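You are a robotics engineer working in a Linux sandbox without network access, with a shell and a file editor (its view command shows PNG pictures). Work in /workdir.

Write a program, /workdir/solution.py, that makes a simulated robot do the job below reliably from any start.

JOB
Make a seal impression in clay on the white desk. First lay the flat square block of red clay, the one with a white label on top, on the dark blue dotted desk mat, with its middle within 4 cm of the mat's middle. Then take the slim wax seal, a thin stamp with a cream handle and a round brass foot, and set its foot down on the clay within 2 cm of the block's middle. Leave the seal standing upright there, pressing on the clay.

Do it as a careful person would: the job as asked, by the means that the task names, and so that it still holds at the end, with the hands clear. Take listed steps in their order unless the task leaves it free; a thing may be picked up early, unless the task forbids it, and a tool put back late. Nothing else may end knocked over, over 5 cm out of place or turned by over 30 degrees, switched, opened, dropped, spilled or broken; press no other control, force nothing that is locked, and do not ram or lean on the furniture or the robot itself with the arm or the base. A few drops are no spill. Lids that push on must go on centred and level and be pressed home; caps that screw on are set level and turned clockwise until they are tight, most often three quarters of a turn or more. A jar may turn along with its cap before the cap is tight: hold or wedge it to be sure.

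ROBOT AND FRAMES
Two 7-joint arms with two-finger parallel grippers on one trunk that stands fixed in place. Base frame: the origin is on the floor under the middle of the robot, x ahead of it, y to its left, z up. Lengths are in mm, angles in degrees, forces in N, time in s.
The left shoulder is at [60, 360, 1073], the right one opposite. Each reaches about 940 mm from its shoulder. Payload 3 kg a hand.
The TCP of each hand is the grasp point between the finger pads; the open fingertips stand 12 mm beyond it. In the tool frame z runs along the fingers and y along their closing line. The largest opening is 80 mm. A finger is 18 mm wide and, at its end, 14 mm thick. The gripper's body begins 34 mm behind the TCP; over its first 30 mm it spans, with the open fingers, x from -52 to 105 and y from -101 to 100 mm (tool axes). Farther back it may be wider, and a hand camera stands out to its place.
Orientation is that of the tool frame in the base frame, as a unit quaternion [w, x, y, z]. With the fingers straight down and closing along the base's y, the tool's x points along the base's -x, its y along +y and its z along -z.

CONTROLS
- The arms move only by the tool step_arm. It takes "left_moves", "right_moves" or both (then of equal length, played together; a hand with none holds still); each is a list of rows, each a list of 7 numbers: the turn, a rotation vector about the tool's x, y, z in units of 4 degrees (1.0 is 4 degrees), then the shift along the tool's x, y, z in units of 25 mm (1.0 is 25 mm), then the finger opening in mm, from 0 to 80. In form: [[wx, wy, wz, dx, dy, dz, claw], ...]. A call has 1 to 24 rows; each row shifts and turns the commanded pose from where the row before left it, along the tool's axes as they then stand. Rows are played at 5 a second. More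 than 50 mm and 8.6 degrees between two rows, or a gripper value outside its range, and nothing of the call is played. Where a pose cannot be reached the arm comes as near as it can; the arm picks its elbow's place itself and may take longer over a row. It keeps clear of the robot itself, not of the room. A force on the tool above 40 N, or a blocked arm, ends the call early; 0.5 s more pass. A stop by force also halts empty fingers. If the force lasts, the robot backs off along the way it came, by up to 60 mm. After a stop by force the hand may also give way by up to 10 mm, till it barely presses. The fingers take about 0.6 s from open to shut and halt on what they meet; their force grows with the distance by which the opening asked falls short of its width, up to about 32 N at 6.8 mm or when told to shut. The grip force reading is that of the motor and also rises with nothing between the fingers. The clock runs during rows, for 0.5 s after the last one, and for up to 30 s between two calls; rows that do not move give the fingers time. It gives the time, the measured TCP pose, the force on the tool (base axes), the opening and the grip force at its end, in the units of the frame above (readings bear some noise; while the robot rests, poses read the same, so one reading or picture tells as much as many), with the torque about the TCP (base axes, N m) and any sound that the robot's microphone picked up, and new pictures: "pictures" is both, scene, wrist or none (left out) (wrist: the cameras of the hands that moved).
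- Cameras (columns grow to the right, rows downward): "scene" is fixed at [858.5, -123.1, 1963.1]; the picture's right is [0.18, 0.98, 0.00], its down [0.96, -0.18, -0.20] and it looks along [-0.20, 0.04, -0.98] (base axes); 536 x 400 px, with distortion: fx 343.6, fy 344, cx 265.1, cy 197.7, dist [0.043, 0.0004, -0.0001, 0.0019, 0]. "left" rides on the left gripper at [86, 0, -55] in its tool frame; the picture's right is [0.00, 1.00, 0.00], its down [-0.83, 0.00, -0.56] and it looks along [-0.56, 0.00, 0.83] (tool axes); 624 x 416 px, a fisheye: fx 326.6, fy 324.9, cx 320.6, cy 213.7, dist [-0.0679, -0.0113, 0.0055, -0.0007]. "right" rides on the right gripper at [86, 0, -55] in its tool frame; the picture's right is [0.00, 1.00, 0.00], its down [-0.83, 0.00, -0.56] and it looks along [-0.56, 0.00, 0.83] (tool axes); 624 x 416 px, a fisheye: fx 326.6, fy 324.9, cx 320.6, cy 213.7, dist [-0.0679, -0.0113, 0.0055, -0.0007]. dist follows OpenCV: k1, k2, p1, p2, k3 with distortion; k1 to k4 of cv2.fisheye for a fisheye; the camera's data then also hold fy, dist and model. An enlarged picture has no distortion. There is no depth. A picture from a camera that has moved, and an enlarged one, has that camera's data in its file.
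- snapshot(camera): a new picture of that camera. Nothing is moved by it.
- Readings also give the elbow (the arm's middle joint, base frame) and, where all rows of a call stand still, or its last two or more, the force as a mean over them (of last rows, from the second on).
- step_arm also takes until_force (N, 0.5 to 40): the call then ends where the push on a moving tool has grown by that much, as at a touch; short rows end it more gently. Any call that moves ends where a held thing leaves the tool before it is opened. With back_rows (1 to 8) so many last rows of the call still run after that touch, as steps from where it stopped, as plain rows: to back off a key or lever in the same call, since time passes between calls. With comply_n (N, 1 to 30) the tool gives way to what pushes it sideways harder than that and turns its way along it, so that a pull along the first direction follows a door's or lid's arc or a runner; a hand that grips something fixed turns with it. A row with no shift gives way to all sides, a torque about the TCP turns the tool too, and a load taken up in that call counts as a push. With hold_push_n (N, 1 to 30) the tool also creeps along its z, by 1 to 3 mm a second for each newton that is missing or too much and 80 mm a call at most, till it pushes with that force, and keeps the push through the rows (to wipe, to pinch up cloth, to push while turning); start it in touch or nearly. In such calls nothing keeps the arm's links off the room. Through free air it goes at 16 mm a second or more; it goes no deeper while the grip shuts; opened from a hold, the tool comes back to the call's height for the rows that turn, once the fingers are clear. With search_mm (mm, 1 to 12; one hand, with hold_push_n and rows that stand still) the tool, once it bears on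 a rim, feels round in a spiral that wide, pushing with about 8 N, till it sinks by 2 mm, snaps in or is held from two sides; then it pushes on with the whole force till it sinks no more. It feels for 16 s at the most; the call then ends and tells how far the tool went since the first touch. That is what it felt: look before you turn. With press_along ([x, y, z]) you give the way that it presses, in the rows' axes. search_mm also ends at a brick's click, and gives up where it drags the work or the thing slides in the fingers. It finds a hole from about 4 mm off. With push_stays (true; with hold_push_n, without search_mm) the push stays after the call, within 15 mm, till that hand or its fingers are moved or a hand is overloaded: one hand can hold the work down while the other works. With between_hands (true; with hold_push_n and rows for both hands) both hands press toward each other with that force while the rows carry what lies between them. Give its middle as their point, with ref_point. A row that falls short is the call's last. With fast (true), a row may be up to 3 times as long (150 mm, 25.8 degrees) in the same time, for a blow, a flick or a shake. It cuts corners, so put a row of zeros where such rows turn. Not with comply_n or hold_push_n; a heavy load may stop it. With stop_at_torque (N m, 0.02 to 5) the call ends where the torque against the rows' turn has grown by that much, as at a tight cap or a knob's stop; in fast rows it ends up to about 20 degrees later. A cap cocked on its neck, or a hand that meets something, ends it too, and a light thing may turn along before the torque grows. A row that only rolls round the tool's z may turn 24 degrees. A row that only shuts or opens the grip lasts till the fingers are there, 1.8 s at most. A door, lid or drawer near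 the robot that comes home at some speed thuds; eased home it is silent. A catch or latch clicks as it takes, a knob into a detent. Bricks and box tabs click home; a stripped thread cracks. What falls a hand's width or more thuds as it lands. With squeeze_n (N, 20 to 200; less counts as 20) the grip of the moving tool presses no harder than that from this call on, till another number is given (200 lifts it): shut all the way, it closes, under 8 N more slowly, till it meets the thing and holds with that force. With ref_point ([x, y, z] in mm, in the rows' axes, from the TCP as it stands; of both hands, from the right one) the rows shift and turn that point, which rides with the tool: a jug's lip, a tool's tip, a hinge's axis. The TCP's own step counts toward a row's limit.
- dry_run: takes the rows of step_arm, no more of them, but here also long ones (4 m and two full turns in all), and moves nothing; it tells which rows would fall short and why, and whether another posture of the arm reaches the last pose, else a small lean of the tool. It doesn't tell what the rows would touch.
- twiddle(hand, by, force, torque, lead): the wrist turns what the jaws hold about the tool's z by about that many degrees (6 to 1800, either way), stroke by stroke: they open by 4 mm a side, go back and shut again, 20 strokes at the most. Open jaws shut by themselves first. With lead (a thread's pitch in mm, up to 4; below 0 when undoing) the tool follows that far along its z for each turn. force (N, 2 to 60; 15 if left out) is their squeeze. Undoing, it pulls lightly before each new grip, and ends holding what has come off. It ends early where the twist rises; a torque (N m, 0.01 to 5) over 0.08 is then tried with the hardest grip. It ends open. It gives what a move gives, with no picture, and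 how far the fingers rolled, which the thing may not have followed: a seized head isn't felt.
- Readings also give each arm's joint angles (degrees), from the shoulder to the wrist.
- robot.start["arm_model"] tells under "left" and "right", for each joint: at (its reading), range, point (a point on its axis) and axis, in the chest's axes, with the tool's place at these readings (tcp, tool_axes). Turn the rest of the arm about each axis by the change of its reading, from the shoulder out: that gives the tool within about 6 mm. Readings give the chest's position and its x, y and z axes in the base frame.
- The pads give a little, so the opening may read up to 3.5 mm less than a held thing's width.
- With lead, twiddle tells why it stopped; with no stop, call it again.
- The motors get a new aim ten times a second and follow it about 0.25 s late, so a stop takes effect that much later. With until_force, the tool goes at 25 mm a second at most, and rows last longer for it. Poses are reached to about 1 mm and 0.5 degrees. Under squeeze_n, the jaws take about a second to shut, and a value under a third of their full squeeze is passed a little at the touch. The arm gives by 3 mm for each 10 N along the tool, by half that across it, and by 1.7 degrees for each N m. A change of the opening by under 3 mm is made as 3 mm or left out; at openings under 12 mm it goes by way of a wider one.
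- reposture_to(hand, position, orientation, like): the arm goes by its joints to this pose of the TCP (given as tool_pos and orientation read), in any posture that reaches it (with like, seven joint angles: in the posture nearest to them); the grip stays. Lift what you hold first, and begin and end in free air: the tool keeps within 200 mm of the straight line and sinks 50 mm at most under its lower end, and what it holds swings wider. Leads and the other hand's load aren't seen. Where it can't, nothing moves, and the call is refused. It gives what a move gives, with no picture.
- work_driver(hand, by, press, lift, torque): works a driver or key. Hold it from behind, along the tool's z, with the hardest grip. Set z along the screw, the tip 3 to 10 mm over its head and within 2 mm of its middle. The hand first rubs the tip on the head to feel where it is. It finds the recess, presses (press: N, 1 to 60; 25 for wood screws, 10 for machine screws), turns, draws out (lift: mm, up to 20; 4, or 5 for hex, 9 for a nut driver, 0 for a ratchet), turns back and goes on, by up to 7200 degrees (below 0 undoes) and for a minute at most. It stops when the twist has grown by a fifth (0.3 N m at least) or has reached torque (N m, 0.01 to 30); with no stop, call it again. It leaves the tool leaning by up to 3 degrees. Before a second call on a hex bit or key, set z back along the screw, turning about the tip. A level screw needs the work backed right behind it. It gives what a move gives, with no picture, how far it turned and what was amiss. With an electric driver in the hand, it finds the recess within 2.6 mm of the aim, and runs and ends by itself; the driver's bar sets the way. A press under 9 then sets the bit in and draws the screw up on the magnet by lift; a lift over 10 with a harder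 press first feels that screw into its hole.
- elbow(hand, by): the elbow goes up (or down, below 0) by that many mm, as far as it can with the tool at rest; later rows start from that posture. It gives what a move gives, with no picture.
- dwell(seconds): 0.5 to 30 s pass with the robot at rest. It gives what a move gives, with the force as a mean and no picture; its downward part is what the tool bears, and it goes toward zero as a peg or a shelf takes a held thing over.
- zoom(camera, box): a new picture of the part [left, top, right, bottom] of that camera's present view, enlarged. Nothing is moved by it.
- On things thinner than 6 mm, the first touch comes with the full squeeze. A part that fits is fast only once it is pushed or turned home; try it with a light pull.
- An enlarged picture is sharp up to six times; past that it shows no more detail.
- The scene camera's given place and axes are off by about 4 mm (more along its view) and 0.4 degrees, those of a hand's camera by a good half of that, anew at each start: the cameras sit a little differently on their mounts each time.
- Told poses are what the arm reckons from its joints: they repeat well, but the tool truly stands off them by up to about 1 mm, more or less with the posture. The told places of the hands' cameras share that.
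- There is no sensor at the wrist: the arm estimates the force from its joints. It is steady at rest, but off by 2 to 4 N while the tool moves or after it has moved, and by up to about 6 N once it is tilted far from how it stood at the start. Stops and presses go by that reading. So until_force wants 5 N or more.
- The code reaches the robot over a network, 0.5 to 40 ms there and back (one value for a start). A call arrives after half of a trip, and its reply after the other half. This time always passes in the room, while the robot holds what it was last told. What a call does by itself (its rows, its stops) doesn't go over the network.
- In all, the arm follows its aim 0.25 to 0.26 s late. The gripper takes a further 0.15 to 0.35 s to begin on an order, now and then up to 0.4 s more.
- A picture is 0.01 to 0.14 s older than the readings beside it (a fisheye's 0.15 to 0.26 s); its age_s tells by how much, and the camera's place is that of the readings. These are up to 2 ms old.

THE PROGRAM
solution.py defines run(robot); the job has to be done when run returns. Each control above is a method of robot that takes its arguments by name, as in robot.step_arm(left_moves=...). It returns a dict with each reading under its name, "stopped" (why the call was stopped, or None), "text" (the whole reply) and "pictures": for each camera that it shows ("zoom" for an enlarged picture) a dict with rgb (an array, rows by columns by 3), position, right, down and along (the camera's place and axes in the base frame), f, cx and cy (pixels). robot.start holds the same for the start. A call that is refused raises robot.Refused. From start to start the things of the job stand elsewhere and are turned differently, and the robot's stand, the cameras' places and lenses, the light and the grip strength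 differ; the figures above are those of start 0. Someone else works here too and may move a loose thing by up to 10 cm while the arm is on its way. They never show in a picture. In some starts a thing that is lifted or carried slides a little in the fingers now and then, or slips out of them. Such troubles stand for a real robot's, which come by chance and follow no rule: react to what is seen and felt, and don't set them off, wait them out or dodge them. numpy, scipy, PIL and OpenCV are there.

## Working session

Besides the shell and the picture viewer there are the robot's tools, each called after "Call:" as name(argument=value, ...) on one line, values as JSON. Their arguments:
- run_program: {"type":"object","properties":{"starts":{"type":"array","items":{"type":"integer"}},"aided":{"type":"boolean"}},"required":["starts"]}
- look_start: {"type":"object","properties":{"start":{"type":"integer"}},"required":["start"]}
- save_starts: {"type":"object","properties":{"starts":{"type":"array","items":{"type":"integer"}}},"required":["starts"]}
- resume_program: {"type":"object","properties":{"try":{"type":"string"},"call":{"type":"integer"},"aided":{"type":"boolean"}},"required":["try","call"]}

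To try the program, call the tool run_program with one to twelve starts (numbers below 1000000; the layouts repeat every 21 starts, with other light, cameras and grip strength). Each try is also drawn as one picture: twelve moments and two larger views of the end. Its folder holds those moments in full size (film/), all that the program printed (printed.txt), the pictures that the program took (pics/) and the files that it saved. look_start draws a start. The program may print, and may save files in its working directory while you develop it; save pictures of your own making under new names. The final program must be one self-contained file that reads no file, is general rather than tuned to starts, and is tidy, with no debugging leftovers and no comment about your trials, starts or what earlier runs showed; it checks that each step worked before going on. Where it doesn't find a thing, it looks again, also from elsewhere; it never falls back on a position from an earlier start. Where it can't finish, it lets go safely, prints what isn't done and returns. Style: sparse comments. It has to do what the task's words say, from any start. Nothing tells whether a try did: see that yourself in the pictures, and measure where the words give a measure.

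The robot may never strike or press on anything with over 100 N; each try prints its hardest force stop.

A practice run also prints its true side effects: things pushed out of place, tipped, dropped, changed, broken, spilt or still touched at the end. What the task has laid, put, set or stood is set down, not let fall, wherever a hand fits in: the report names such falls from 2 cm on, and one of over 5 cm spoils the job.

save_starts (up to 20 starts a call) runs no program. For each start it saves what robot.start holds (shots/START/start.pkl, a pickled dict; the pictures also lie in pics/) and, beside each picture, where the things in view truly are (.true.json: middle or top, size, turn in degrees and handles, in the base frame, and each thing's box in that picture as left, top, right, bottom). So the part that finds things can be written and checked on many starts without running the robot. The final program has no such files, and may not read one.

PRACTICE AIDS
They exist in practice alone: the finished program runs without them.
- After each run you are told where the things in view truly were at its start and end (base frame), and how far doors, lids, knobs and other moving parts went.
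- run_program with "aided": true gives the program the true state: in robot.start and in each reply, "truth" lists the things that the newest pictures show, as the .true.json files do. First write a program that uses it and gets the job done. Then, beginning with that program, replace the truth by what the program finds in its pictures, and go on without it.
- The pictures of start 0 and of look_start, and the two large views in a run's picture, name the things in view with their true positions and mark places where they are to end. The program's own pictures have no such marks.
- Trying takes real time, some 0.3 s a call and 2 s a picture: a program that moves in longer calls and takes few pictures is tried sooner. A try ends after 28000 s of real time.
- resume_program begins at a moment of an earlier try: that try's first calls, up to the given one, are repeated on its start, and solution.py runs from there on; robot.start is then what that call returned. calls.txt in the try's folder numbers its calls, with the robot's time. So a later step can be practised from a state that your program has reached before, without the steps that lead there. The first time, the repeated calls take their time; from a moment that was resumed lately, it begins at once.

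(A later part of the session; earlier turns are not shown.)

Call:
run_program(starts=[1000,1001,1002,1003,1004,1005,1006,1007,1008,1009])

```text
start 1000: the program ran to its end; ended at 108 s after 73 calls; force stops 0; side effects: none; picture: runs/028_start1000/film.png
truly, at the start (base frame, mm): clay block middle [907.0, -363.0, 758.0], turned 73.0 degrees; dotted desk mat middle [633.0, -25.0, 751.0], turned 180.0 degrees; wax seal middle [798.0, 401.0, 790.0], turned -142.0 degrees; note pad middle [620.0, -410.0, 774.0], turned 171.0 degrees; order pad middle [640.0, -418.0, 766.0], turned -176.0 degrees; spiral sketchbook middle [635.0, -420.0, 756.0], turned 177.0 degrees; staple box middle [870.0, -20.0, 794.0], turned 180.0 degrees; fineliner middle [639.0, -655.0, 791.0], turned -177.0 degrees; pen case lid middle [640.0, -670.0, 805.0], turned to -0.0 degrees (shut 0.0, open 110.0); spiral diary middle [630.0, -650.0, 775.0], turned 176.0 degrees; flower pen middle [955.0, -485.0, 872.0], turned 180.0 degrees; fineliner middle [640.0, -670.0, 791.0], turned -177.0 degrees; pen case middle [640.0, -670.0, 793.0], turned -177.0 degrees; card folder middle [640.0, -650.0, 758.0], turned -178.0 degrees; flower pen middle [935.0, -535.0, 855.0], turned 180.0 degrees; fineliner middle [641.0, -685.0, 791.0], turned -177.0 degrees
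truly, at the end (base frame, mm): clay block middle [627.0, -18.0, 761.0], turned 71.0 degrees; dotted desk mat middle [633.0, -25.0, 751.0], turned 180.0 degrees; wax seal middle [627.0, -18.0, 809.0], turned -179.0 degrees; note pad middle [620.0, -410.0, 774.0], turned 171.0 degrees; order pad middle [640.0, -418.0, 766.0], turned -176.0 degrees; spiral sketchbook middle [635.0, -420.0, 756.0], turned 177.0 degrees; fineliner middle [639.0, -655.0, 791.0], turned -177.0 degrees; spiral diary middle [630.0, -650.0, 775.0], turned 176.0 degrees; pen case lid middle [640.0, -670.0, 805.0], turned to -0.0 degrees (shut 0.0, open 110.0); fineliner middle [640.0, -670.0, 791.0], turned -177.0 degrees; pen case middle [640.0, -670.0, 793.0], turned -177.0 degrees; card folder middle [640.0, -650.0, 758.0], turned -178.0 degrees; fineliner middle [641.0, -685.0, 791.0], turned -177.0 degrees
truly, parts that move: pen case lid turns from 0 (shut) to 110 (open) degrees: -0 at the start, -0 to -0 on the way, -0 at the end; desk lamp power button slides from 0 (shut) to 2 (open) mm: -0 at the start, -0 to -0 on the way, -0 at the end; stapler arm turns from 0 (shut) to 6 (open) degrees: -0 at the start, -0 to -0 on the way, -0 at the end; clip case lid turns from 0 (shut) to 110 (open) degrees: -0 at the start, -0 to -0 on the way, -0 at the end
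Done: the seal stands on the clay.

start 1001: the program ran to its end; ended at 102 s after 62 calls; force stops 0; side effects: none; picture: runs/028_start1001/film.png
truly, at the start (base frame, mm): clay block middle [893.0, -433.0, 758.0], turned 18.0 degrees; dotted desk mat middle [683.0, -75.0, 751.0], turned 180.0 degrees; wax seal middle [599.0, 313.0, 790.0], turned 54.0 degrees; painted stone middle [235.0, -922.0, 769.0], turned 180.0 degrees; yarn catalogue middle [25.0, -848.0, 1192.0], turned 180.0 degrees; sliding window middle [546.0, -987.0, 1087.0], slid to 0.0 (shut 0.0, open 450.0); pen case lid middle [690.0, -720.0, 805.0], turned to -0.0 degrees (shut 0.0, open 110.0); padded envelope middle [-80.0, -878.0, 922.0], turned 180.0 degrees; spiral diary middle [680.0, -700.0, 775.0], turned 176.0 degrees; fineliner middle [689.0, -705.0, 791.0], turned -177.0 degrees; fineliner middle [690.0, -720.0, 791.0], turned -177.0 degrees; pen case middle [690.0, -720.0, 793.0], turned -177.0 degrees; fineliner middle [690.0, -735.0, 791.0], turned -177.0 degrees; card folder middle [690.0, -700.0, 758.0], turned -178.0 degrees
truly, at the end (base frame, mm): clay block middle [683.0, -73.0, 761.0], turned 17.0 degrees; dotted desk mat middle [683.0, -75.0, 751.0], turned 180.0 degrees; wax seal middle [683.0, -73.0, 809.0], turned 26.0 degrees; note pad middle [670.0, -460.0, 774.0], turned 171.0 degrees; order pad middle [690.0, -468.0, 766.0], turned -176.0 degrees; spiral sketchbook middle [685.0, -470.0, 756.0], turned 177.0 degrees; spiral diary middle [680.0, -700.0, 775.0], turned 176.0 degrees; fineliner middle [689.0, -705.0, 791.0], turned -177.0 degrees; pen case lid middle [690.0, -720.0, 805.0], turned to -0.0 degrees (shut 0.0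, open 110.0)
truly, parts that move: sliding window slides from 0 (shut) to 450 (open) mm: 0 at the start, 0 to 0 on the way, 0 at the end; pen case lid turns from 0 (shut) to 110 (open) degrees: -0 at the start, -0 to -0 on the way, -0 at the end; desk lamp power button slides from 0 (shut) to 2 (open) mm: -0 at the start, -0 to -0 on the way, -0 at the end; stapler arm turns from 0 (shut) to 6 (open) degrees: -0 at the start, -0 to -0 on the way, -0 at the end; clip case lid turns from 0 (shut) to 110 (open) degrees: -0 at the start, -0 to -0 on the way, -0 at the end
Done: the seal stands on the clay.

start 1002: the program ran to its end; ended at 111 s after 67 calls; force stops 0; side effects: none; picture: runs/028_start1002/film.png
truly, at the start (base frame, mm): clay block middle [841.0, -324.0, 758.0], turned -130.0 degrees; dotted desk mat middle [633.0, -75.0, 751.0], turned 180.0 degrees; wax seal middle [656.0, 291.0, 790.0], turned 36.0 degrees; painted stone middle [185.0, -922.0, 769.0], turned 180.0 degrees; pen case lid middle [640.0, -720.0, 805.0], turned to -0.0 degrees (shut 0.0, open 110.0); spiral diary middle [630.0, -700.0, 775.0], turned 176.0 degrees; fineliner middle [639.0, -705.0, 791.0], turned -177.0 degrees; fineliner middle [640.0, -720.0, 791.0], turned -177.0 degrees; pen case middle [640.0, -720.0, 793.0], turned -177.0 degrees; fineliner middle [640.0, -735.0, 791.0], turned -177.0 degrees; sliding window middle [496.0, -987.0, 1087.0], slid to 0.0 (shut 0.0, open 450.0); card folder middle [640.0, -700.0, 758.0], turned -178.0 degrees; staple box middle [870.0, -70.0, 794.0], turned 180.0 degrees; binder clip middle [933.0, 110.0, 756.0], turned -158.0 degrees; stapler arm middle [933.0, -16.0, 792.0], turned to -0.0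 degrees (shut 0.0, open 6.0); binder clip middle [935.0, 80.0, 756.0], turned 158.0 degrees
truly, at the end (base frame, mm): clay block middle [634.0, -72.0, 761.0], turned -130.0 degrees; dotted desk mat middle [633.0, -75.0, 751.0], turned 180.0 degrees; wax seal middle [633.0, -70.0, 809.0], turned 0.0 degrees; note pad middle [620.0, -460.0, 774.0], turned 171.0 degrees; order pad middle [640.0, -468.0, 766.0], turned -176.0 degrees; spiral sketchbook middle [635.0, -470.0, 756.0], turned 177.0 degrees; fineliner middle [639.0, -705.0, 791.0], turned -177.0 degrees; spiral diary middle [630.0, -700.0, 775.0], turned 176.0 degrees; pen case lid middle [640.0, -720.0, 805.0], turned to -0.0 degrees (shut 0.0, open 110.0); fineliner middle [640.0, -720.0, 791.0], turned -177.0 degrees; pen case middle [640.0, -720.0, 793.0], turned -177.0 degrees; card folder middle [640.0, -700.0, 758.0], turned -178.0 degrees; fineliner middle [640.0, -735.0, 791.0], turned -177.0 degrees
truly, parts that move: pen case lid turns from 0 (shut) to 110 (open) degrees: -0 at the start, -0 to -0 on the way, -0 at the end; sliding window slides from 0 (shut) to 450 (open) mm: 0 at the start, 0 to 0 on the way, 0 at the end; stapler arm turns from 0 (shut) to 6 (open) degrees: -0 at the start, -0 to -0 on the way, -0 at the end; clip case lid turns from 0 (shut) to 110 (open) degrees: -0 at the start, -0 to -0 on the way, -0 at the end
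Done: the seal stands on the clay.

start 1003: the program ran to its end; ended at 198 s after 151 calls; force stops 0; side effects: none; picture: runs/028_start1003/film.png
truly, at the start (base frame, mm): clay block middle [899.0, -423.0, 758.0], turned -54.0 degrees; dotted desk mat middle [633.0, -125.0, 751.0], turned 180.0 degrees; wax seal middle [641.0, 261.0, 790.0], turned 149.0 degrees; note pad middle [620.0, -510.0, 774.0], turned 171.0 degrees; order pad middle [640.0, -518.0, 766.0], turned -176.0 degrees; spiral sketchbook middle [635.0, -520.0, 756.0], turned 177.0 degrees; binder clip middle [935.0, 31.0, 756.0], turned 158.0 degrees; staple box middle [870.0, -120.0, 794.0], turned 180.0 degrees; binder clip middle [938.0, 1.0, 756.0], turned 174.0 degrees; stapler arm middle [933.0, -66.0, 792.0], turned to -0.0 degrees (shut 0.0, open 6.0); clip case lid middle [980.0, 36.0, 771.0], turned to -0.0 degrees (shut 0.0, open 110.0); binder clip middle [980.0, 35.0, 756.0], turned -176.0 degrees; clip case middle [980.0, 35.0, 759.0], turned -175.0 degrees; binder clip middle [983.0, 5.0, 756.0], turned -160.0 degrees; stapler middle [940.0, -65.0, 765.0], turned -84.0 degrees
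truly, at the end (base frame, mm): clay block middle [637.0, -121.0, 761.0], turned -55.0 degrees; dotted desk mat middle [633.0, -125.0, 751.0], turned 180.0 degrees; wax seal middle [637.0, -120.0, 809.0], turned 119.0 degrees; note pad middle [620.0, -510.0, 774.0], turned 171.0 degrees; order pad middle [640.0, -518.0, 766.0], turned -176.0 degrees; spiral sketchbook middle [635.0, -520.0, 756.0], turned 177.0 degrees
truly, parts that move: stapler arm turns from 0 (shut) to 6 (open) degrees: -0 at the start, -0 to -0 on the way, -0 at the end; clip case lid turns from 0 (shut) to 110 (open) degrees: -0 at the start, -0 to -0 on the way, -0 at the end; pen case lid turns from 0 (shut) to 110 (open) degrees: -0 at the start, -0 to -0 on the way, -0 at the end; desk lamp power button slides from 0 (shut) to 2 (open) mm: -0 at the start, -0 to -0 on the way, -0 at the end
Setback: the fingers didn't get a proper hold
Setback: the fingers didn't get a proper hold
Setback: the fingers didn't get a proper hold
Done: the seal stands on the clay.

start 1004: the program ran to its end; ended at 114 s after 71 calls; force stops 0; side effects: none; picture: runs/028_start1004/film.png
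truly, at the start (base frame, mm): clay block middle [833.0, -470.0, 758.0], turned 104.0 degrees; dotted desk mat middle [633.0, -125.0, 751.0], turned 180.0 degrees; wax seal middle [875.0, 277.0, 790.0], turned 148.0 degrees; note pad middle [620.0, -510.0, 774.0], turned 171.0 degrees; order pad middle [640.0, -518.0, 766.0], turned -176.0 degrees; spiral sketchbook middle [635.0, -520.0, 756.0], turned 177.0 degrees; staple box middle [870.0, -120.0, 794.0], turned 180.0 degrees
truly, at the end (base frame, mm): clay block middle [634.0, -126.0, 761.0], turned 103.0 degrees; dotted desk mat middle [633.0, -125.0, 751.0], turned -180.0 degrees; wax seal middle [634.0, -125.0, 809.0], turned 112.0 degrees; note pad middle [620.0, -510.0, 774.0], turned 171.0 degrees; order pad middle [640.0, -518.0, 766.0], turned -176.0 degrees; spiral sketchbook middle [635.0, -520.0, 756.0], turned 177.0 degrees
truly, parts that move: pen case lid turns from 0 (shut) to 110 (open) degrees: -0 at the start, -0 to -0 on the way, -0 at the end; desk lamp power button slides from 0 (shut) to 2 (open) mm: -0 at the start, -0 to -0 on the way, -0 at the end; stapler arm turns from 0 (shut) to 6 (open) degrees: -0 at the start, -0 to -0 on the way, -0 at the end; clip case lid turns from 0 (shut) to 110 (open) degrees: -0 at the start, -0 to -0 on the way, -0 at the end
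Done: the seal stands on the clay.

start 1005: the program ran to its end; ended at 102 s after 62 calls; force stops 0; side effects: none; picture: runs/028_start1005/film.png
truly, at the start (base frame, mm): clay block middle [927.0, -422.0, 758.0], turned -51.0 degrees; dotted desk mat middle [633.0, -75.0, 751.0], turned 180.0 degrees; wax seal middle [833.0, 312.0, 790.0], turned -19.0 degrees; note pad middle [620.0, -460.0, 774.0], turned 171.0 degrees; order pad middle [640.0, -468.0, 766.0], turned -176.0 degrees; spiral sketchbook middle [635.0, -470.0, 756.0], turned 177.0 degrees; fineliner middle [639.0, -705.0, 791.0], turned -177.0 degrees; spiral diary middle [630.0, -700.0, 775.0], turned 176.0 degrees; pen case lid middle [640.0, -719.0, 805.0], turned to -0.0 degrees (shut 0.0, open 110.0); staple box middle [870.0, -70.0, 794.0], turned 180.0 degrees; fineliner middle [640.0, -720.0, 791.0], turned -177.0 degrees; pen case middle [640.0, -720.0, 793.0], turned -177.0 degrees; card folder middle [640.0, -700.0, 758.0], turned -178.0 degrees; fineliner middle [641.0, -735.0, 791.0], turned -177.0 degrees; stapler arm middle [933.0, -16.0, 792.0], turned to -0.0 degrees (shut 0.0, open 6.0)
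truly, at the end (base frame, mm): clay block middle [637.0, -76.0, 761.0], turned -51.0 degrees; dotted desk mat middle [633.0, -75.0, 751.0], turned -180.0 degrees; wax seal middle [637.0, -74.0, 809.0], turned -52.0 degrees; note pad middle [620.0, -460.0, 774.0], turned 171.0 degrees; order pad middle [640.0, -468.0, 766.0], turned -176.0 degrees; spiral sketchbook middle [635.0, -470.0, 756.0], turned 177.0 degrees; fineliner middle [639.0, -705.0, 791.0], turned -177.0 degrees; spiral diary middle [630.0, -700.0, 775.0], turned 176.0 degrees; pen case lid middle [640.0, -719.0, 805.0], turned to -0.0 degrees (shut 0.0, open 110.0); fineliner middle [640.0, -720.0, 791.0], turned -177.0 degrees; pen case middle [640.0, -720.0, 793.0], turned -177.0 degrees; card folder middle [640.0, -700.0, 758.0], turned -178.0 degrees; fineliner middle [641.0, -735.0, 791.0], turned -177.0 degrees
truly, parts that move: pen case lid turns from 0 (shut) to 110 (open) degrees: -0 at the start, -0 to -0 on the way, -0 at the end; stapler arm turns from 0 (shut) to 6 (open) degrees: -0 at the start, -0 to -0 on the way, -0 at the end; desk lamp power button slides from 0 (shut) to 2 (open) mm: -0 at the start, -0 to -0 on the way, -0 at the end; clip case lid turns from 0 (shut) to 110 (open) degrees: -0 at the start, -0 to -0 on the way, -0 at the end
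Done: the seal stands on the clay.

start 1006: the program ran to its end; ended at 194 s after 139 calls; force stops 0; side effects: none; picture: runs/028_start1006/film.png
truly, at the start (base frame, mm): clay block middle [884.0, -347.0, 758.0], turned 155.0 degrees; dotted desk mat middle [633.0, -25.0, 751.0], turned 180.0 degrees; wax seal middle [614.0, 333.0, 790.0], turned -139.0 degrees; note pad middle [620.0, -410.0, 774.0], turned 171.0 degrees; order pad middle [640.0, -418.0, 766.0], turned -176.0 degrees; spiral sketchbook middle [635.0, -420.0, 756.0], turned 177.0 degrees; staple box middle [870.0, -20.0, 794.0], turned 180.0 degrees; stapler arm middle [933.0, 34.0, 792.0], turned to -0.0 degrees (shut 0.0, open 6.0); fineliner middle [639.0, -655.0, 791.0], turned -177.0 degrees; pen case lid middle [640.0, -669.0, 805.0], turned to -0.0 degrees (shut 0.0, open 110.0); spiral diary middle [630.0, -650.0, 775.0], turned 176.0 degrees; binder clip middle [933.0, 161.0, 756.0], turned -157.0 degrees; binder clip middle [935.0, 131.0, 756.0], turned 158.0 degrees; binder clip middle [938.0, 101.0, 756.0], turned 174.0 degrees; fineliner middle [640.0, -670.0, 791.0], turned -177.0 degrees; pen case middle [640.0, -670.0, 793.0], turned -177.0 degrees
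truly, at the end (base frame, mm): clay block middle [640.0, -19.0, 761.0], turned 155.0 degrees; dotted desk mat middle [633.0, -25.0, 751.0], turned -180.0 degrees; wax seal middle [640.0, -18.0, 809.0], turned 24.0 degrees; note pad middle [620.0, -410.0, 774.0], turned 171.0 degrees; order pad middle [640.0, -418.0, 766.0], turned -176.0 degrees; spiral sketchbook middle [635.0, -420.0, 756.0], turned 177.0 degrees; fineliner middle [639.0, -655.0, 791.0], turned -177.0 degrees; spiral diary middle [630.0, -650.0, 775.0], turned 176.0 degrees; pen case lid middle [640.0, -669.0, 805.0], turned to -0.0 degrees (shut 0.0, open 110.0); fineliner middle [640.0, -670.0, 791.0], turned -177.0 degrees; pen case middle [640.0, -670.0, 793.0], turned -177.0 degrees; card folder middle [640.0, -650.0, 758.0], turned -178.0 degrees; fineliner middle [641.0, -685.0, 791.0], turned -177.0 degrees
truly, parts that move: stapler arm turns from 0 (shut) to 6 (open) degrees: -0 at the start, -0 to -0 on the way, -0 at the end; pen case lid turns from 0 (shut) to 110 (open) degrees: -0 at the start, -0 to -0 on the way, -0 at the end; desk lamp power button slides from 0 (shut) to 2 (open) mm: -0 at the start, -0 to -0 on the way, -0 at the end; clip case lid turns from 0 (shut) to 110 (open) degrees: -0 at the start, -0 to -0 on the way, -0 at the end
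Setback: the fingers didn't get a proper hold
Setback: the thing slipped out of the fingers
Done: the seal stands on the clay.

start 1007: the program ran to its end; ended at 126 s after 83 calls; force stops 0; side effects: none; picture: runs/028_start1007/film.png
truly, at the start (base frame, mm): clay block middle [859.0, -370.0, 758.0], turned 161.0 degrees; dotted desk mat middle [633.0, -125.0, 751.0], turned 180.0 degrees; wax seal middle [736.0, 188.0, 790.0], turned 90.0 degrees; note pad middle [620.0, -510.0, 774.0], turned 171.0 degrees; order pad middle [640.0, -518.0, 766.0], turned -176.0 degrees; spiral sketchbook middle [635.0, -520.0, 756.0], turned 177.0 degrees; binder clip middle [933.0, 61.0, 756.0], turned -157.0 degrees; binder clip middle [935.0, 31.0, 756.0], turned 158.0 degrees; fineliner middle [639.0, -755.0, 791.0], turned -177.0 degrees; binder clip middle [938.0, 1.0, 756.0], turned 174.0 degrees; pen case lid middle [640.0, -769.0, 805.0], turned to -0.0 degrees (shut 0.0, open 110.0); spiral diary middle [630.0, -750.0, 775.0], turned 176.0 degrees; staple box middle [870.0, -120.0, 794.0], turned 180.0 degrees; binder clip middle [977.0, 64.0, 756.0], turned -175.0 degrees; fineliner middle [640.0, -770.0, 791.0], turned -177.0 degrees; pen case middle [640.0, -770.0, 793.0], turned -177.0 degrees
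truly, at the end (base frame, mm): clay block middle [636.0, -116.0, 761.0], turned 164.0 degrees; dotted desk mat middle [633.0, -125.0, 751.0], turned -180.0 degrees; wax seal middle [636.0, -117.0, 809.0], turned 68.0 degrees; note pad middle [620.0, -510.0, 774.0], turned 171.0 degrees; order pad middle [640.0, -518.0, 766.0], turned -176.0 degrees; spiral sketchbook middle [635.0, -520.0, 756.0], turned 177.0 degrees
truly, parts that move: pen case lid turns from 0 (shut) to 110 (open) degrees: -0 at the start, -0 to -0 on the way, -0 at the end; stapler arm turns from 0 (shut) to 6 (open) degrees: -0 at the start, -0 to -0 on the way, -0 at the end; clip case lid turns from 0 (shut) to 110 (open) degrees: -0 at the start, -0 to -0 on the way, -0 at the end
Setback: the thing slipped out of the fingers
Done: the seal stands on the clay.

start 1008: the program ran to its end; ended at 103 s after 63 calls; force stops 0; side effects: none; picture: runs/028_start1008/film.png
truly, at the start (base frame, mm): clay block middle [871.0, -327.0, 758.0], turned 29.0 degrees; dotted desk mat middle [633.0, -25.0, 751.0], turned 180.0 degrees; wax seal middle [895.0, 421.0, 790.0], turned 57.0 degrees; note pad middle [620.0, -410.0, 774.0], turned 171.0 degrees; order pad middle [640.0, -418.0, 766.0], turned -176.0 degrees; spiral sketchbook middle [635.0, -420.0, 756.0], turned 177.0 degrees; fineliner middle [639.0, -655.0, 791.0], turned -177.0 degrees; spiral diary middle [630.0, -650.0, 775.0], turned 176.0 degrees; pen case lid middle [640.0, -670.0, 805.0], turned to -0.0 degrees (shut 0.0, open 110.0); fineliner middle [640.0, -670.0, 791.0], turned -177.0 degrees; pen case middle [640.0, -670.0, 793.0], turned -177.0 degrees; card folder middle [640.0,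 -650.0, 758.0], turned -178.0 degrees; fineliner middle [641.0, -685.0, 791.0], turned -177.0 degrees; flower pen middle [955.0, -485.0, 872.0], turned 180.0 degrees; staple box middle [870.0, -20.0, 794.0], turned 180.0 degrees; flower pen middle [935.0, -535.0, 855.0], turned 180.0 degrees
truly, at the end (base frame, mm): clay block middle [639.0, -27.0, 761.0], turned 29.0 degrees; dotted desk mat middle [633.0, -25.0, 751.0], turned 180.0 degrees; wax seal middle [640.0, -28.0, 809.0], turned 19.0 degrees; note pad middle [620.0, -410.0, 774.0], turned 171.0 degrees; order pad middle [640.0, -418.0, 766.0], turned -176.0 degrees; spiral sketchbook middle [635.0, -420.0, 756.0], turned 177.0 degrees; fineliner middle [639.0, -655.0, 791.0], turned -177.0 degrees; spiral diary middle [630.0, -650.0, 775.0], turned 176.0 degrees; pen case lid middle [640.0, -670.0, 805.0], turned to -0.0 degrees (shut 0.0, open 110.0); fineliner middle [640.0, -670.0, 791.0], turned -177.0 degrees; pen case middle [640.0, -670.0, 793.0], turned -177.0 degrees; card folder middle [640.0, -650.0, 758.0], turned -178.0 degrees; fineliner middle [641.0, -685.0, 791.0], turned -177.0 degrees
truly, parts that move: pen case lid turns from 0 (shut) to 110 (open) degrees: -0 at the start, -0 to -0 on the way, -0 at the end; desk lamp power button slides from 0 (shut) to 2 (open) mm: -0 at the start, -0 to -0 on the way, -0 at the end; stapler arm turns from 0 (shut) to 6 (open) degrees: -0 at the start, -0 to -0 on the way, -0 at the end; clip case lid turns from 0 (shut) to 110 (open) degrees: -0 at the start, -0 to -0 on the way, -0 at the end
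Done: the seal stands on the clay.

start 1009: the program ran to its end; ended at 135 s after 129 calls; force stops 0; side effects: waxseal tipped; picture: runs/028_start1009/film.png
truly, at the start (base frame, mm): clay block middle [917.0, -340.0, 758.0], turned 90.0 degrees; dotted desk mat middle [683.0, -75.0, 751.0], turned 180.0 degrees; wax seal middle [816.0, 348.0, 790.0], turned -174.0 degrees; note pad middle [670.0, -460.0, 774.0], turned 171.0 degrees; order pad middle [690.0, -468.0, 766.0], turned -176.0 degrees; spiral sketchbook middle [685.0, -470.0, 756.0], turned 177.0 degrees
truly, at the end (base frame, mm): clay block middle [685.0, -74.0, 761.0], turned 88.0 degrees; dotted desk mat middle [683.0, -75.0, 751.0], turned 180.0 degrees; wax seal middle [875.0, 259.0, 762.0], turned 175.0 degrees; note pad middle [670.0, -460.0, 774.0], turned 171.0 degrees; order pad middle [690.0, -468.0, 766.0], turned -176.0 degrees; spiral sketchbook middle [685.0, -470.0, 756.0], turned 177.0 degrees; spiral diary middle [680.0, -700.0, 775.0], turned 176.0 degrees; fineliner middle [689.0, -705.0, 791.0], turned -177.0 degrees; pen case lid middle [690.0, -719.0, 805.0], turned to -0.0 degrees (shut 0.0, open 110.0)
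truly, parts that move: pen case lid turns from 0 (shut) to 110 (open) degrees: -0 at the start, -0 to -0 on the way, -0 at the end; stapler arm turns from 0 (shut) to 6 (open) degrees: -0 at the start, -0 to -0 on the way, -0 at the end; desk lamp power button slides from 0 (shut) to 2 (open) mm: -0 at the start, -0 to -0 on the way, -0 at the end; clip case lid turns from 0 (shut) to 110 (open) degrees: -0 at the start, -0 to -0 on the way, -0 at the end
Setback: the thing slipped out of the fingers
Setback: the thing slipped out of the fingers
Setback: no hand can get at the seal
Setback: no hand can get at the seal
Setback: no hand can get at the seal
Setback: no hand can get at the seal
Setback: no hand can get at the seal
Setback: no hand can get at the seal
Setback: no hand can get at the seal
Setback: no hand can get at the seal
Setback: no hand can get at the seal
Setback: no hand can get at the seal
Setback: no hand can get at the seal
Setback: no hand can get at the seal
Setback: no hand can get at the seal
Setback: no hand can get at the seal
Setback: no hand can get at the seal
Setback: no hand can get at the seal
Setback: no hand can get at the seal
Not done: the seal is not on the clay
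```

View /workdir/runs/028_start1009/film.png

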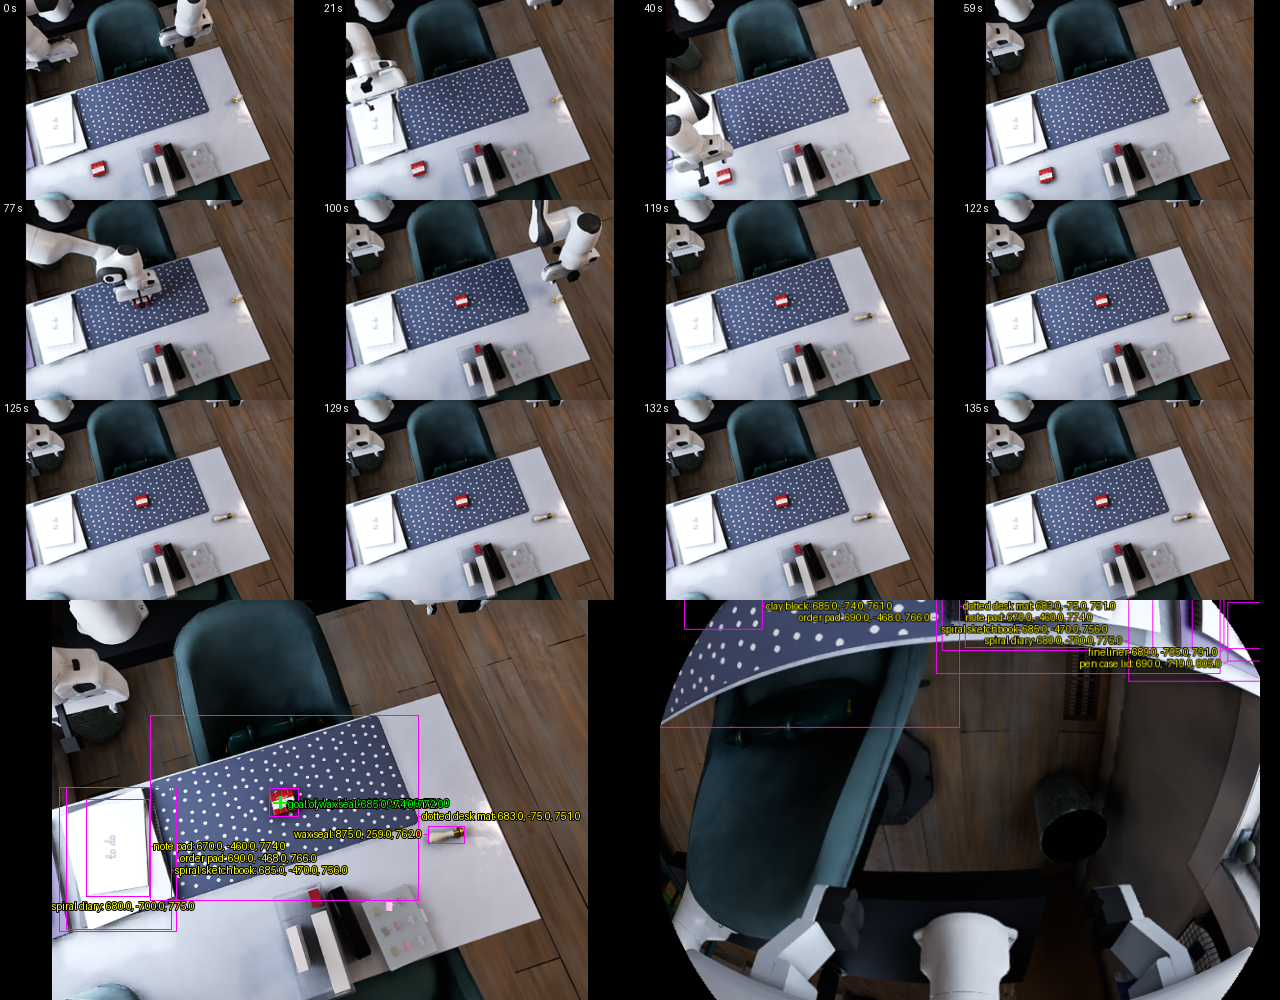

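```bash
cd /workdir; for s in 1003 1006 1009; do ls runs/028_start$s/pics | grep png | tr '\n' ' ' | sed 's/.png//g' | cut -c1-900; echo; done
```

```text
000_left 000_right 000_scene 003_scene 008_right 011_right 013_right 016_right 020_right 024_right 028_right 032_right 036_right 047_scene 048_zoom 049_zoom 050_zoom 051_zoom 053_left 059_left 063_left 068_left 071_left 078_scene 079_zoom 080_zoom 081_zoom 082_zoom 084_left 090_left 095_left 098_left 105_scene 106_zoom 107_zoom 108_zoom 109_zoom 111_left 117_left 121_left 125_left 131_scene 132_zoom 133_zoom 134_zoom 135_zoom 137_left 143_left 147_left 152_left 156_left 159_left 164_left 169_left 176_scene 177_zoom 

000_left 000_right 000_scene 003_scene 008_right 011_right 013_right 016_right 020_right 024_right 027_right 039_scene 040_zoom 041_zoom 045_left 049_left 054_left 058_left 063_left 067_left 074_scene 075_zoom 076_zoom 080_left 085_left 090_left 093_left 097_left 106_scene 107_zoom 108_zoom 114_left 118_left 122_left 134_scene 135_zoom 136_zoom 140_left 143_left 147_left 151_left 156_left 163_scene 164_zoom 

000_left 000_right 000_scene 003_scene 008_right 011_right 013_right 016_right 020_right 024_right 028_right 032_right 036_right 046_scene 049_right 053_right 057_right 068_scene 069_zoom 070_zoom 074_left 078_left 083_left 087_left 097_scene 098_zoom 099_zoom 100_scene 101_zoom 102_zoom 103_scene 104_zoom 105_zoom 106_scene 107_zoom 108_zoom 109_scene 110_zoom 111_zoom 112_scene 113_zoom 114_zoom 115_scene 116_zoom 117_zoom 118_scene 119_zoom 120_zoom 121_scene 122_zoom 123_zoom 124_scene 125_zoom 126_zoom 127_scene 128_zoom 129_zoom 130_scene 131_zoom 132_zoom 133_scene 134_zoom 135_zoom 136_scene 137_zoom 138_zoom 139_scene 140_zoom 141_zoom 142_scene 143_zoom 144_zoom 145_scene 146_zoom 147_zoom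 
```

```bash
cd /workdir && wc -l src/*.py && cat src/p1_head.py src/p3_arm.py src/p4_room.py
```

```text
   88 src/p1_head.py
  289 src/p2_vision.py
  156 src/p3_arm.py
   85 src/p4_room.py
  106 src/p5_plans.py
  374 src/p6_job.py
 1098 total
"""Lay the clay block on the middle of the desk mat, then stand the wax seal on the clay.

Lengths are in mm and angles in degrees, in the base frame. A hand pose is [x, y, z, yaw, lean, roll]:
yaw is the bearing of the hand's camera side and lean raises that side, so that the fingers point
forward along the bearing.
"""
from collections import namedtuple
from heapq import heappop, heappush
from itertools import chain, islice, product

import cv2
import numpy as np
from scipy import ndimage, optimize
from scipy.spatial import cKDTree
from scipy.spatial.transform import Rotation

DESK = 750.0
MAT_SIZE, MAT_THICK = np.array([294.0, 584.0]), 3.0
CLAY_SIDE, CLAY_THICK = 56.0, 16.0
FOOT_RADIUS, FOOT_THICK = 12.0, 8.0
HANDLE = np.array([[23, 6.5], [40, 6.2], [66, 11.0], [76, 9.0]])  # height, radius
SEAL_GRIP = 64.0  # from the foot to the handle's thickest part
OPEN, SQUEEZE = 80.0, 30
CLAY_LIFT, SEAL_LIFT = 18, 27  # room to slide in the fingers, but not to fall far
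UP = np.array([0.0, 0.0, 1.0])

Slab = namedtuple("Slab", "middle yaw")  # middle of the underside


class Seal(namedtuple("Seal", "foot axis")):
    """The middle of the foot's face and the way from there to the handle."""

    @property
    def upright(self):
        return self.axis[2] > 0.9


class Setback(Exception):
    """A step went wrong; the job is taken up again from a fresh look."""


class Stuck(Setback):
    """An arm didn't get where it was sent."""


def unit(v):
    return v / np.maximum(np.linalg.norm(v, axis=-1, keepdims=True), 1e-9)


def heading(degrees):
    a = np.radians(degrees)
    return np.stack([np.cos(a), np.sin(a), np.zeros_like(a)], -1)


def bearing(v):
    return np.degrees(np.arctan2(v[..., 1], v[..., 0]))


def wrap(angle, period=360):
    return (angle + period / 2) % period - period / 2


def apart(a, b):
    return np.linalg.norm((np.asarray(a) - b)[..., :2], axis=-1)


def ramp(x, low, high):
    return np.clip((x - low) / (high - low), 0, 1)


def grid(*axes):
    return np.array(list(product(*axes)), float)


def over_mat(mat, points, margin=0.0):
    d = points - mat.middle
    return ((np.abs(d @ heading(mat.yaw)) < MAT_SIZE[0] / 2 + margin)
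            & (np.abs(d @ heading(mat.yaw + 90)) < MAT_SIZE[1] / 2 + margin))


def lengthwise(mat):
    return heading(wrap(mat.yaw, 180) + 90)


def level_at(mat, point):
    return DESK + MAT_THICK * over_mat(mat, point)




# ---------------------------------------------------------------- arms

def frames(poses):
    """The tool's axes, as columns, for each pose."""
    angles = poses[..., 3:] * [1, -1, 1] + [0, 0, 180]
    matrices = Rotation.from_euler("ZYX", angles.reshape(-1, 3), degrees=True).as_matrix()
    return matrices.reshape(*angles.shape, 3)


def angles_of(rotation, near_yaw):
    yaw, pitch, roll = rotation.as_euler("ZYX", degrees=True)
    return np.array([near_yaw + wrap(yaw - near_yaw), -pitch, wrap(roll - 180)])


def shifted(poses, by):
    return poses + np.concatenate([by, np.zeros_like(by)], -1)


def placing(poses, point):
    """Hand poses that bring a point of the tool frame to where the given poses have the TCP."""
    return shifted(poses, -frames(poses) @ point)


def path(stops, step, turn=7):
    poses = [stops[0]]
    for a, b in zip(stops, stops[1:]):
        count = max(np.linalg.norm((b - a)[:3]) / step, np.linalg.norm((b - a)[3:]) / turn, 1)
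        poses.extend(np.linspace(a, b, int(np.ceil(count)) + 1)[1:])
    return np.array(poses)


def hand_boxes(opening):
    """Fingers, body, side box, camera, flange lug and wrist, as boxes in the tool frame."""
    w = opening / 2
    finger = np.array([[[-10, w, -2], [10, w + 14, 12]], [[-10, w, -16], [10, w + 22, -2]],
                       [[-11, w, -34], [11, w + 29, -16]]])
    rest = [[[-22, -103, -110], [24, 103, -34]], [[-54, -16, -84], [-22, 16, -42]],
            [[24, -16, -85], [112, 16, -47]], [[-20, 46, -155], [20, 93, -115]],
            [[-50, -50, -290], [50, 50, -110]]]
    return np.concatenate([finger, finger * [1, -1, 1], rest])


def box_skin(box, spacing=13):
    points = grid(*[np.linspace(a, b, int(np.ceil(abs(b - a) / spacing)) + 1) for a, b in box.T])
    return points[np.isclose(points[:, None], box).any((1, 2))]


def hand_skin(opening):
    return np.concatenate([box_skin(box) for box in hand_boxes(opening)])


class Arm:
    def __init__(self, robot, side):
        self.robot, self.side = robot, side
        self.sign = 1 if side == "left" else -1
        self.shoulder = np.array(robot.start["chest position"]) + [60, 360 * self.sign, 0]
        self.camera_ahead = 180 - 180 * self.sign  # the yaw for it that the wrist can roll to
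        self.camera_error = None
        self.claw = OPEN
        self.pose = np.array([0, 0, 0, 180.0, 0, 0])
        self.read(robot.start)

    def read(self, reply):
        w, x, y, z = reply[self.side + "_orientation"]
        angles = angles_of(Rotation.from_quat([x, y, z, w]), self.pose[3])
        self.pose = np.r_[reply[self.side + "_tool_pos"], angles]
        self.width = reply[self.side + "_grip_width"]
        return reply

    def play(self, rows, **options):
        return self.read(self.robot.step_arm(**{self.side + "_moves": rows}, **options))

    def rows(self, poses):
        back = frames(poses[:-1]).transpose(0, 2, 1)
        turns = Rotation.from_matrix(back @ frames(poses[1:])).as_rotvec(degrees=True)
        shifts = (back @ np.diff(poses[:, :3], axis=0)[..., None])[..., 0]
        return np.c_[turns / 4, shifts / 25, np.full(len(turns), self.claw)].tolist()

    def move(self, *stops, step=35, touch=None):
        """Go through the stops; with touch (N), tells whether the move ended early."""
        poses = path([self.pose, *stops], step)
        options = {"until_force": touch} if touch else {}
        for k in range(0, len(poses) - 1, 24):
            stopped = self.play(self.rows(poses[k:k + 25]), **options)["stopped"]
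            if stopped and "left the tool" in stopped:
                self.grip(min(self.width + 12, OPEN))
                raise Setback("the thing slipped out of the fingers")
            if stopped and touch:
                return True
            if stopped:
                raise Setback(f"the {self.side} arm was {stopped}")
        short = np.linalg.norm((self.pose - poses[-1])[:3]) > 12
        if short and not touch:
            raise Stuck(f"the {self.side} arm fell short")
        return short

    def feel(self, goal, force=6):
        """Creep to the goal; tells whether something bars the way, which takes two touches at one height."""
        last = np.inf
        for _ in range(12):
            if not self.move(goal, step=5, touch=force):
                return False
            if last - self.pose[2] < 2:
                break
            last = self.pose[2]
        return True

    def unwind(self, pose):
        """Go to the pose by the joints, into a posture like the first one."""
        x, y, z, w = Rotation.from_matrix(frames(pose)).as_quat().tolist()
        reply = self.robot.reposture_to(hand=self.side, position=pose[:3].tolist(), orientation=[w, x, y, z],
                                        like=list(self.robot.start[self.side + "_joint angles"]))
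        self.pose = pose
        self.read(reply)

    def grip(self, opening):
        self.claw = opening
        self.play([[0, 0, 0, 0, 0, 0, opening]] * 2, squeeze_n=SQUEEZE)

    def holds(self):
        return self.claw == 0 and self.width > 7

    def look(self):
        """A picture taken at rest, with the hand itself and the lens's rim blacked out."""
        view = View.of(self.play([[0, 0, 0, 0, 0, 0, self.claw]] * 2, pictures="wrist")["pictures"][self.side])
        frame, pixels = frames(self.pose), pixel_grid(view.rgb.shape[1::-1])
        eye, rays = (view.position - self.pose[:3]) @ frame, view.rays(pixels) @ frame + 1e-9
        hidden = np.linalg.norm(pixels - view.centre, axis=-1) > view.rgb.shape[1] / 2
        for box in hand_boxes(self.width)[:7]:
            crossings = (box[:, None, None] - eye) / rays
            hidden |= crossings.min(0).max(-1).clip(0) < crossings.max(0).min(-1)
        view.rgb = np.maximum(view.rgb, 1) * (cv2.dilate(np.uint8(hidden), disc(9)) == 0)[..., None]
        if self.camera_error is not None:
            view.position -= frame @ self.camera_error
        return view

    def outward(self, points):
        return bearing(points[..., :3] - self.shoulder)

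    def raised(self, poses, up, back=0.0):
        return shifted(poses, up * UP - back * heading(self.outward(poses)))

    def may_reach(self, poses):
        """A quick estimate from the arm's stretch and the roll of its wrist."""
        along = frames(poses)[..., 2]
        home = self.shoulder - (poses[..., :3] - 207 * along)
        wrist = 88 * unit(home - along * (home * along).sum(-1, keepdims=True))
        roll = poses[..., 3] - self.outward(poses) - 180 + 45 * self.sign
        return (np.linalg.norm(home - wrist, axis=-1) < 718) & (np.abs(roll) < 164)

    def reaches(self, stops):
        poses = path([self.pose, *stops], 200, 45)
        rows = self.rows(poses[np.linspace(0, len(poses) - 1, min(len(poses), 25)).round().astype(int)])
        return "every row is in reach" in self.robot.dry_run(**{self.side + "_moves": rows})["text"]


# ---------------------------------------------------------------- obstacles

def edge_points(views, target):
    """Places of the edges that the first view shows, from their parallax in the other views."""
    focal, size, window = 220.0, (640, 470), (7, 7)
    way = target - views[0].position
    flats = [v.facing(v.position + way, focal, size) for v in views]
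    first = flats[0]
    shades = [np.sqrt(flat.rgb.mean(-1) + 8) for flat in flats]
    details = [cv2.GaussianBlur(s, (0, 0), 0.8) - cv2.GaussianBlur(s, (0, 0), 2.5) for s in shades]
    usable = [cv2.erode(np.uint8(flat.rgb.max(-1) > 0), disc(13)) for flat in flats]
    edges = cv2.Canny(np.uint8(cv2.GaussianBlur(first.rgb, (0, 0), 0.9).clip(0, 255)), 12, 30, L2gradient=True)
    rows, columns = np.nonzero(edges * usable[0])

    def local(a, b):
        return cv2.blur(a * b, window)[rows, columns]

    nearness = np.linspace(1 / 2000, 1 / 140, 115)
    own = local(details[0], details[0])
    score = np.zeros((len(nearness), len(rows)))
    for k, (n, near) in product(range(1, len(flats)), enumerate(nearness)):
        x, y, z = first.axes @ (first.position - flats[k].position) * near
        warp = np.c_[np.eye(2), first.centre * z + focal * np.array([x, y])] / (1 + z)
        other, seen = (cv2.warpAffine(image[k], warp, size, flags=cv2.INTER_LINEAR | cv2.WARP_INVERSE_MAP)
                       for image in (details, usable))
        alike = local(details[0], other) / np.sqrt(own * local(other, other) + 1e-8)
        score[n] += np.where(seen[rows, columns], alike, 0.6) / (len(flats) - 1)
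    steps = np.arange(len(nearness))
    best = score.argmax(0).clip(1, steps[-2])
    before, peak, after = (score[best + d, np.arange(len(best))] for d in (-1, 0, 1))
    rival = np.where(np.abs(steps[:, None] - best) > 4, score, -1).max(0)
    sure = (peak > 0.78) & (peak - rival > 0.08) & (best > 1) & (best < steps[-2])
    exact = best + 0.5 * (before - after) / np.minimum(before - 2 * peak + after, -1e-6)
    return (first.position + first.rays(np.c_[columns, rows]) / np.interp(exact, steps, nearness)[:, None])[sure]


def obstacle_points(views, mat, clay):
    """Points that fill the things around the clay, from views taken a little apart."""
    clouds = []
    for k, view in enumerate(views):
        points = edge_points(views[k:] + views[:k], clay.middle + 80 * UP)
        if len(points) < 50:
            raise Setback("the hand's pictures show too little of the desk")
        on_mat = over_mat(mat, view.on_level(view.project(points), DESK), -18)
        dots = points[on_mat & (np.abs(points[:, 2] - DESK) < 30), 2]
        scale = 1.0
        if len(dots) > 30:
            scale = (view.position[2] - DESK - MAT_THICK) / (view.position[2] - np.median(dots))
        clouds.append(view.position + (points[~on_mat] - view.position) * scale)
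    points = np.concatenate(clouds)
    votes = sum(cKDTree(cloud).query(points)[0] < 7 for cloud in clouds)
    from_clay = np.abs((points - clay.middle) @ heading(clay.yaw + np.array([0, 90])).T).max(1)
    points = points[(votes >= 3) & (points[:, 2] > DESK + np.where(from_clay < 40, 35, 13))]
    crowd = cKDTree(points).query_ball_point(points, 10, return_length=True)
    low = points[:, 2] < DESK + 40

    # Flat things show only their edges, so they are taken to go on behind them.
    rims = points[low & (crowd > 20)]
    flat = (rims + np.arange(0, 100, 5)[:, None, None] * heading(bearing(rims - clay.middle))).reshape(-1, 3)
    return np.concatenate([points[~low & (crowd > 6)], flat[~over_mat(mat, flat, -5)]])


class Room:
    """How far each place over the desk is from the nearest thing."""
    CELL, CORNER, SHAPE = 6.0, np.array([380.0, -900.0, DESK]), (135, 300, 75)
    HANGING = 200

    def __init__(self, points=np.empty((0, 3))):
        cells = np.round((points - self.CORNER) / self.CELL).astype(int)
        seen = np.zeros(self.SHAPE, bool)
        seen[tuple(cells[((cells >= 0) & (cells < self.SHAPE)).all(1)].T)] = True
        high = np.arange(self.SHAPE[2]) * self.CELL > self.HANGING
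        standing = np.logical_or.accumulate((seen & ~high)[..., ::-1], 2)[..., ::-1]
        solid = standing | np.logical_or.accumulate(seen & high, 2)
        self.distance = ndimage.distance_transform_edt(~solid) * self.CELL if solid.any() else solid + 99.0

    def clearance(self, points):
        cells = np.moveaxis((points - self.CORNER) / self.CELL, -1, 0)
        return ndimage.map_coordinates(self.distance, cells, order=1, mode="nearest")

    def around(self, poses, skin):
        """The least clearance of these points of the tool frame, for each pose."""
        return self.clearance(skin @ np.swapaxes(frames(poses), -1, -2) + poses[..., None, :3]).min(-1)
```

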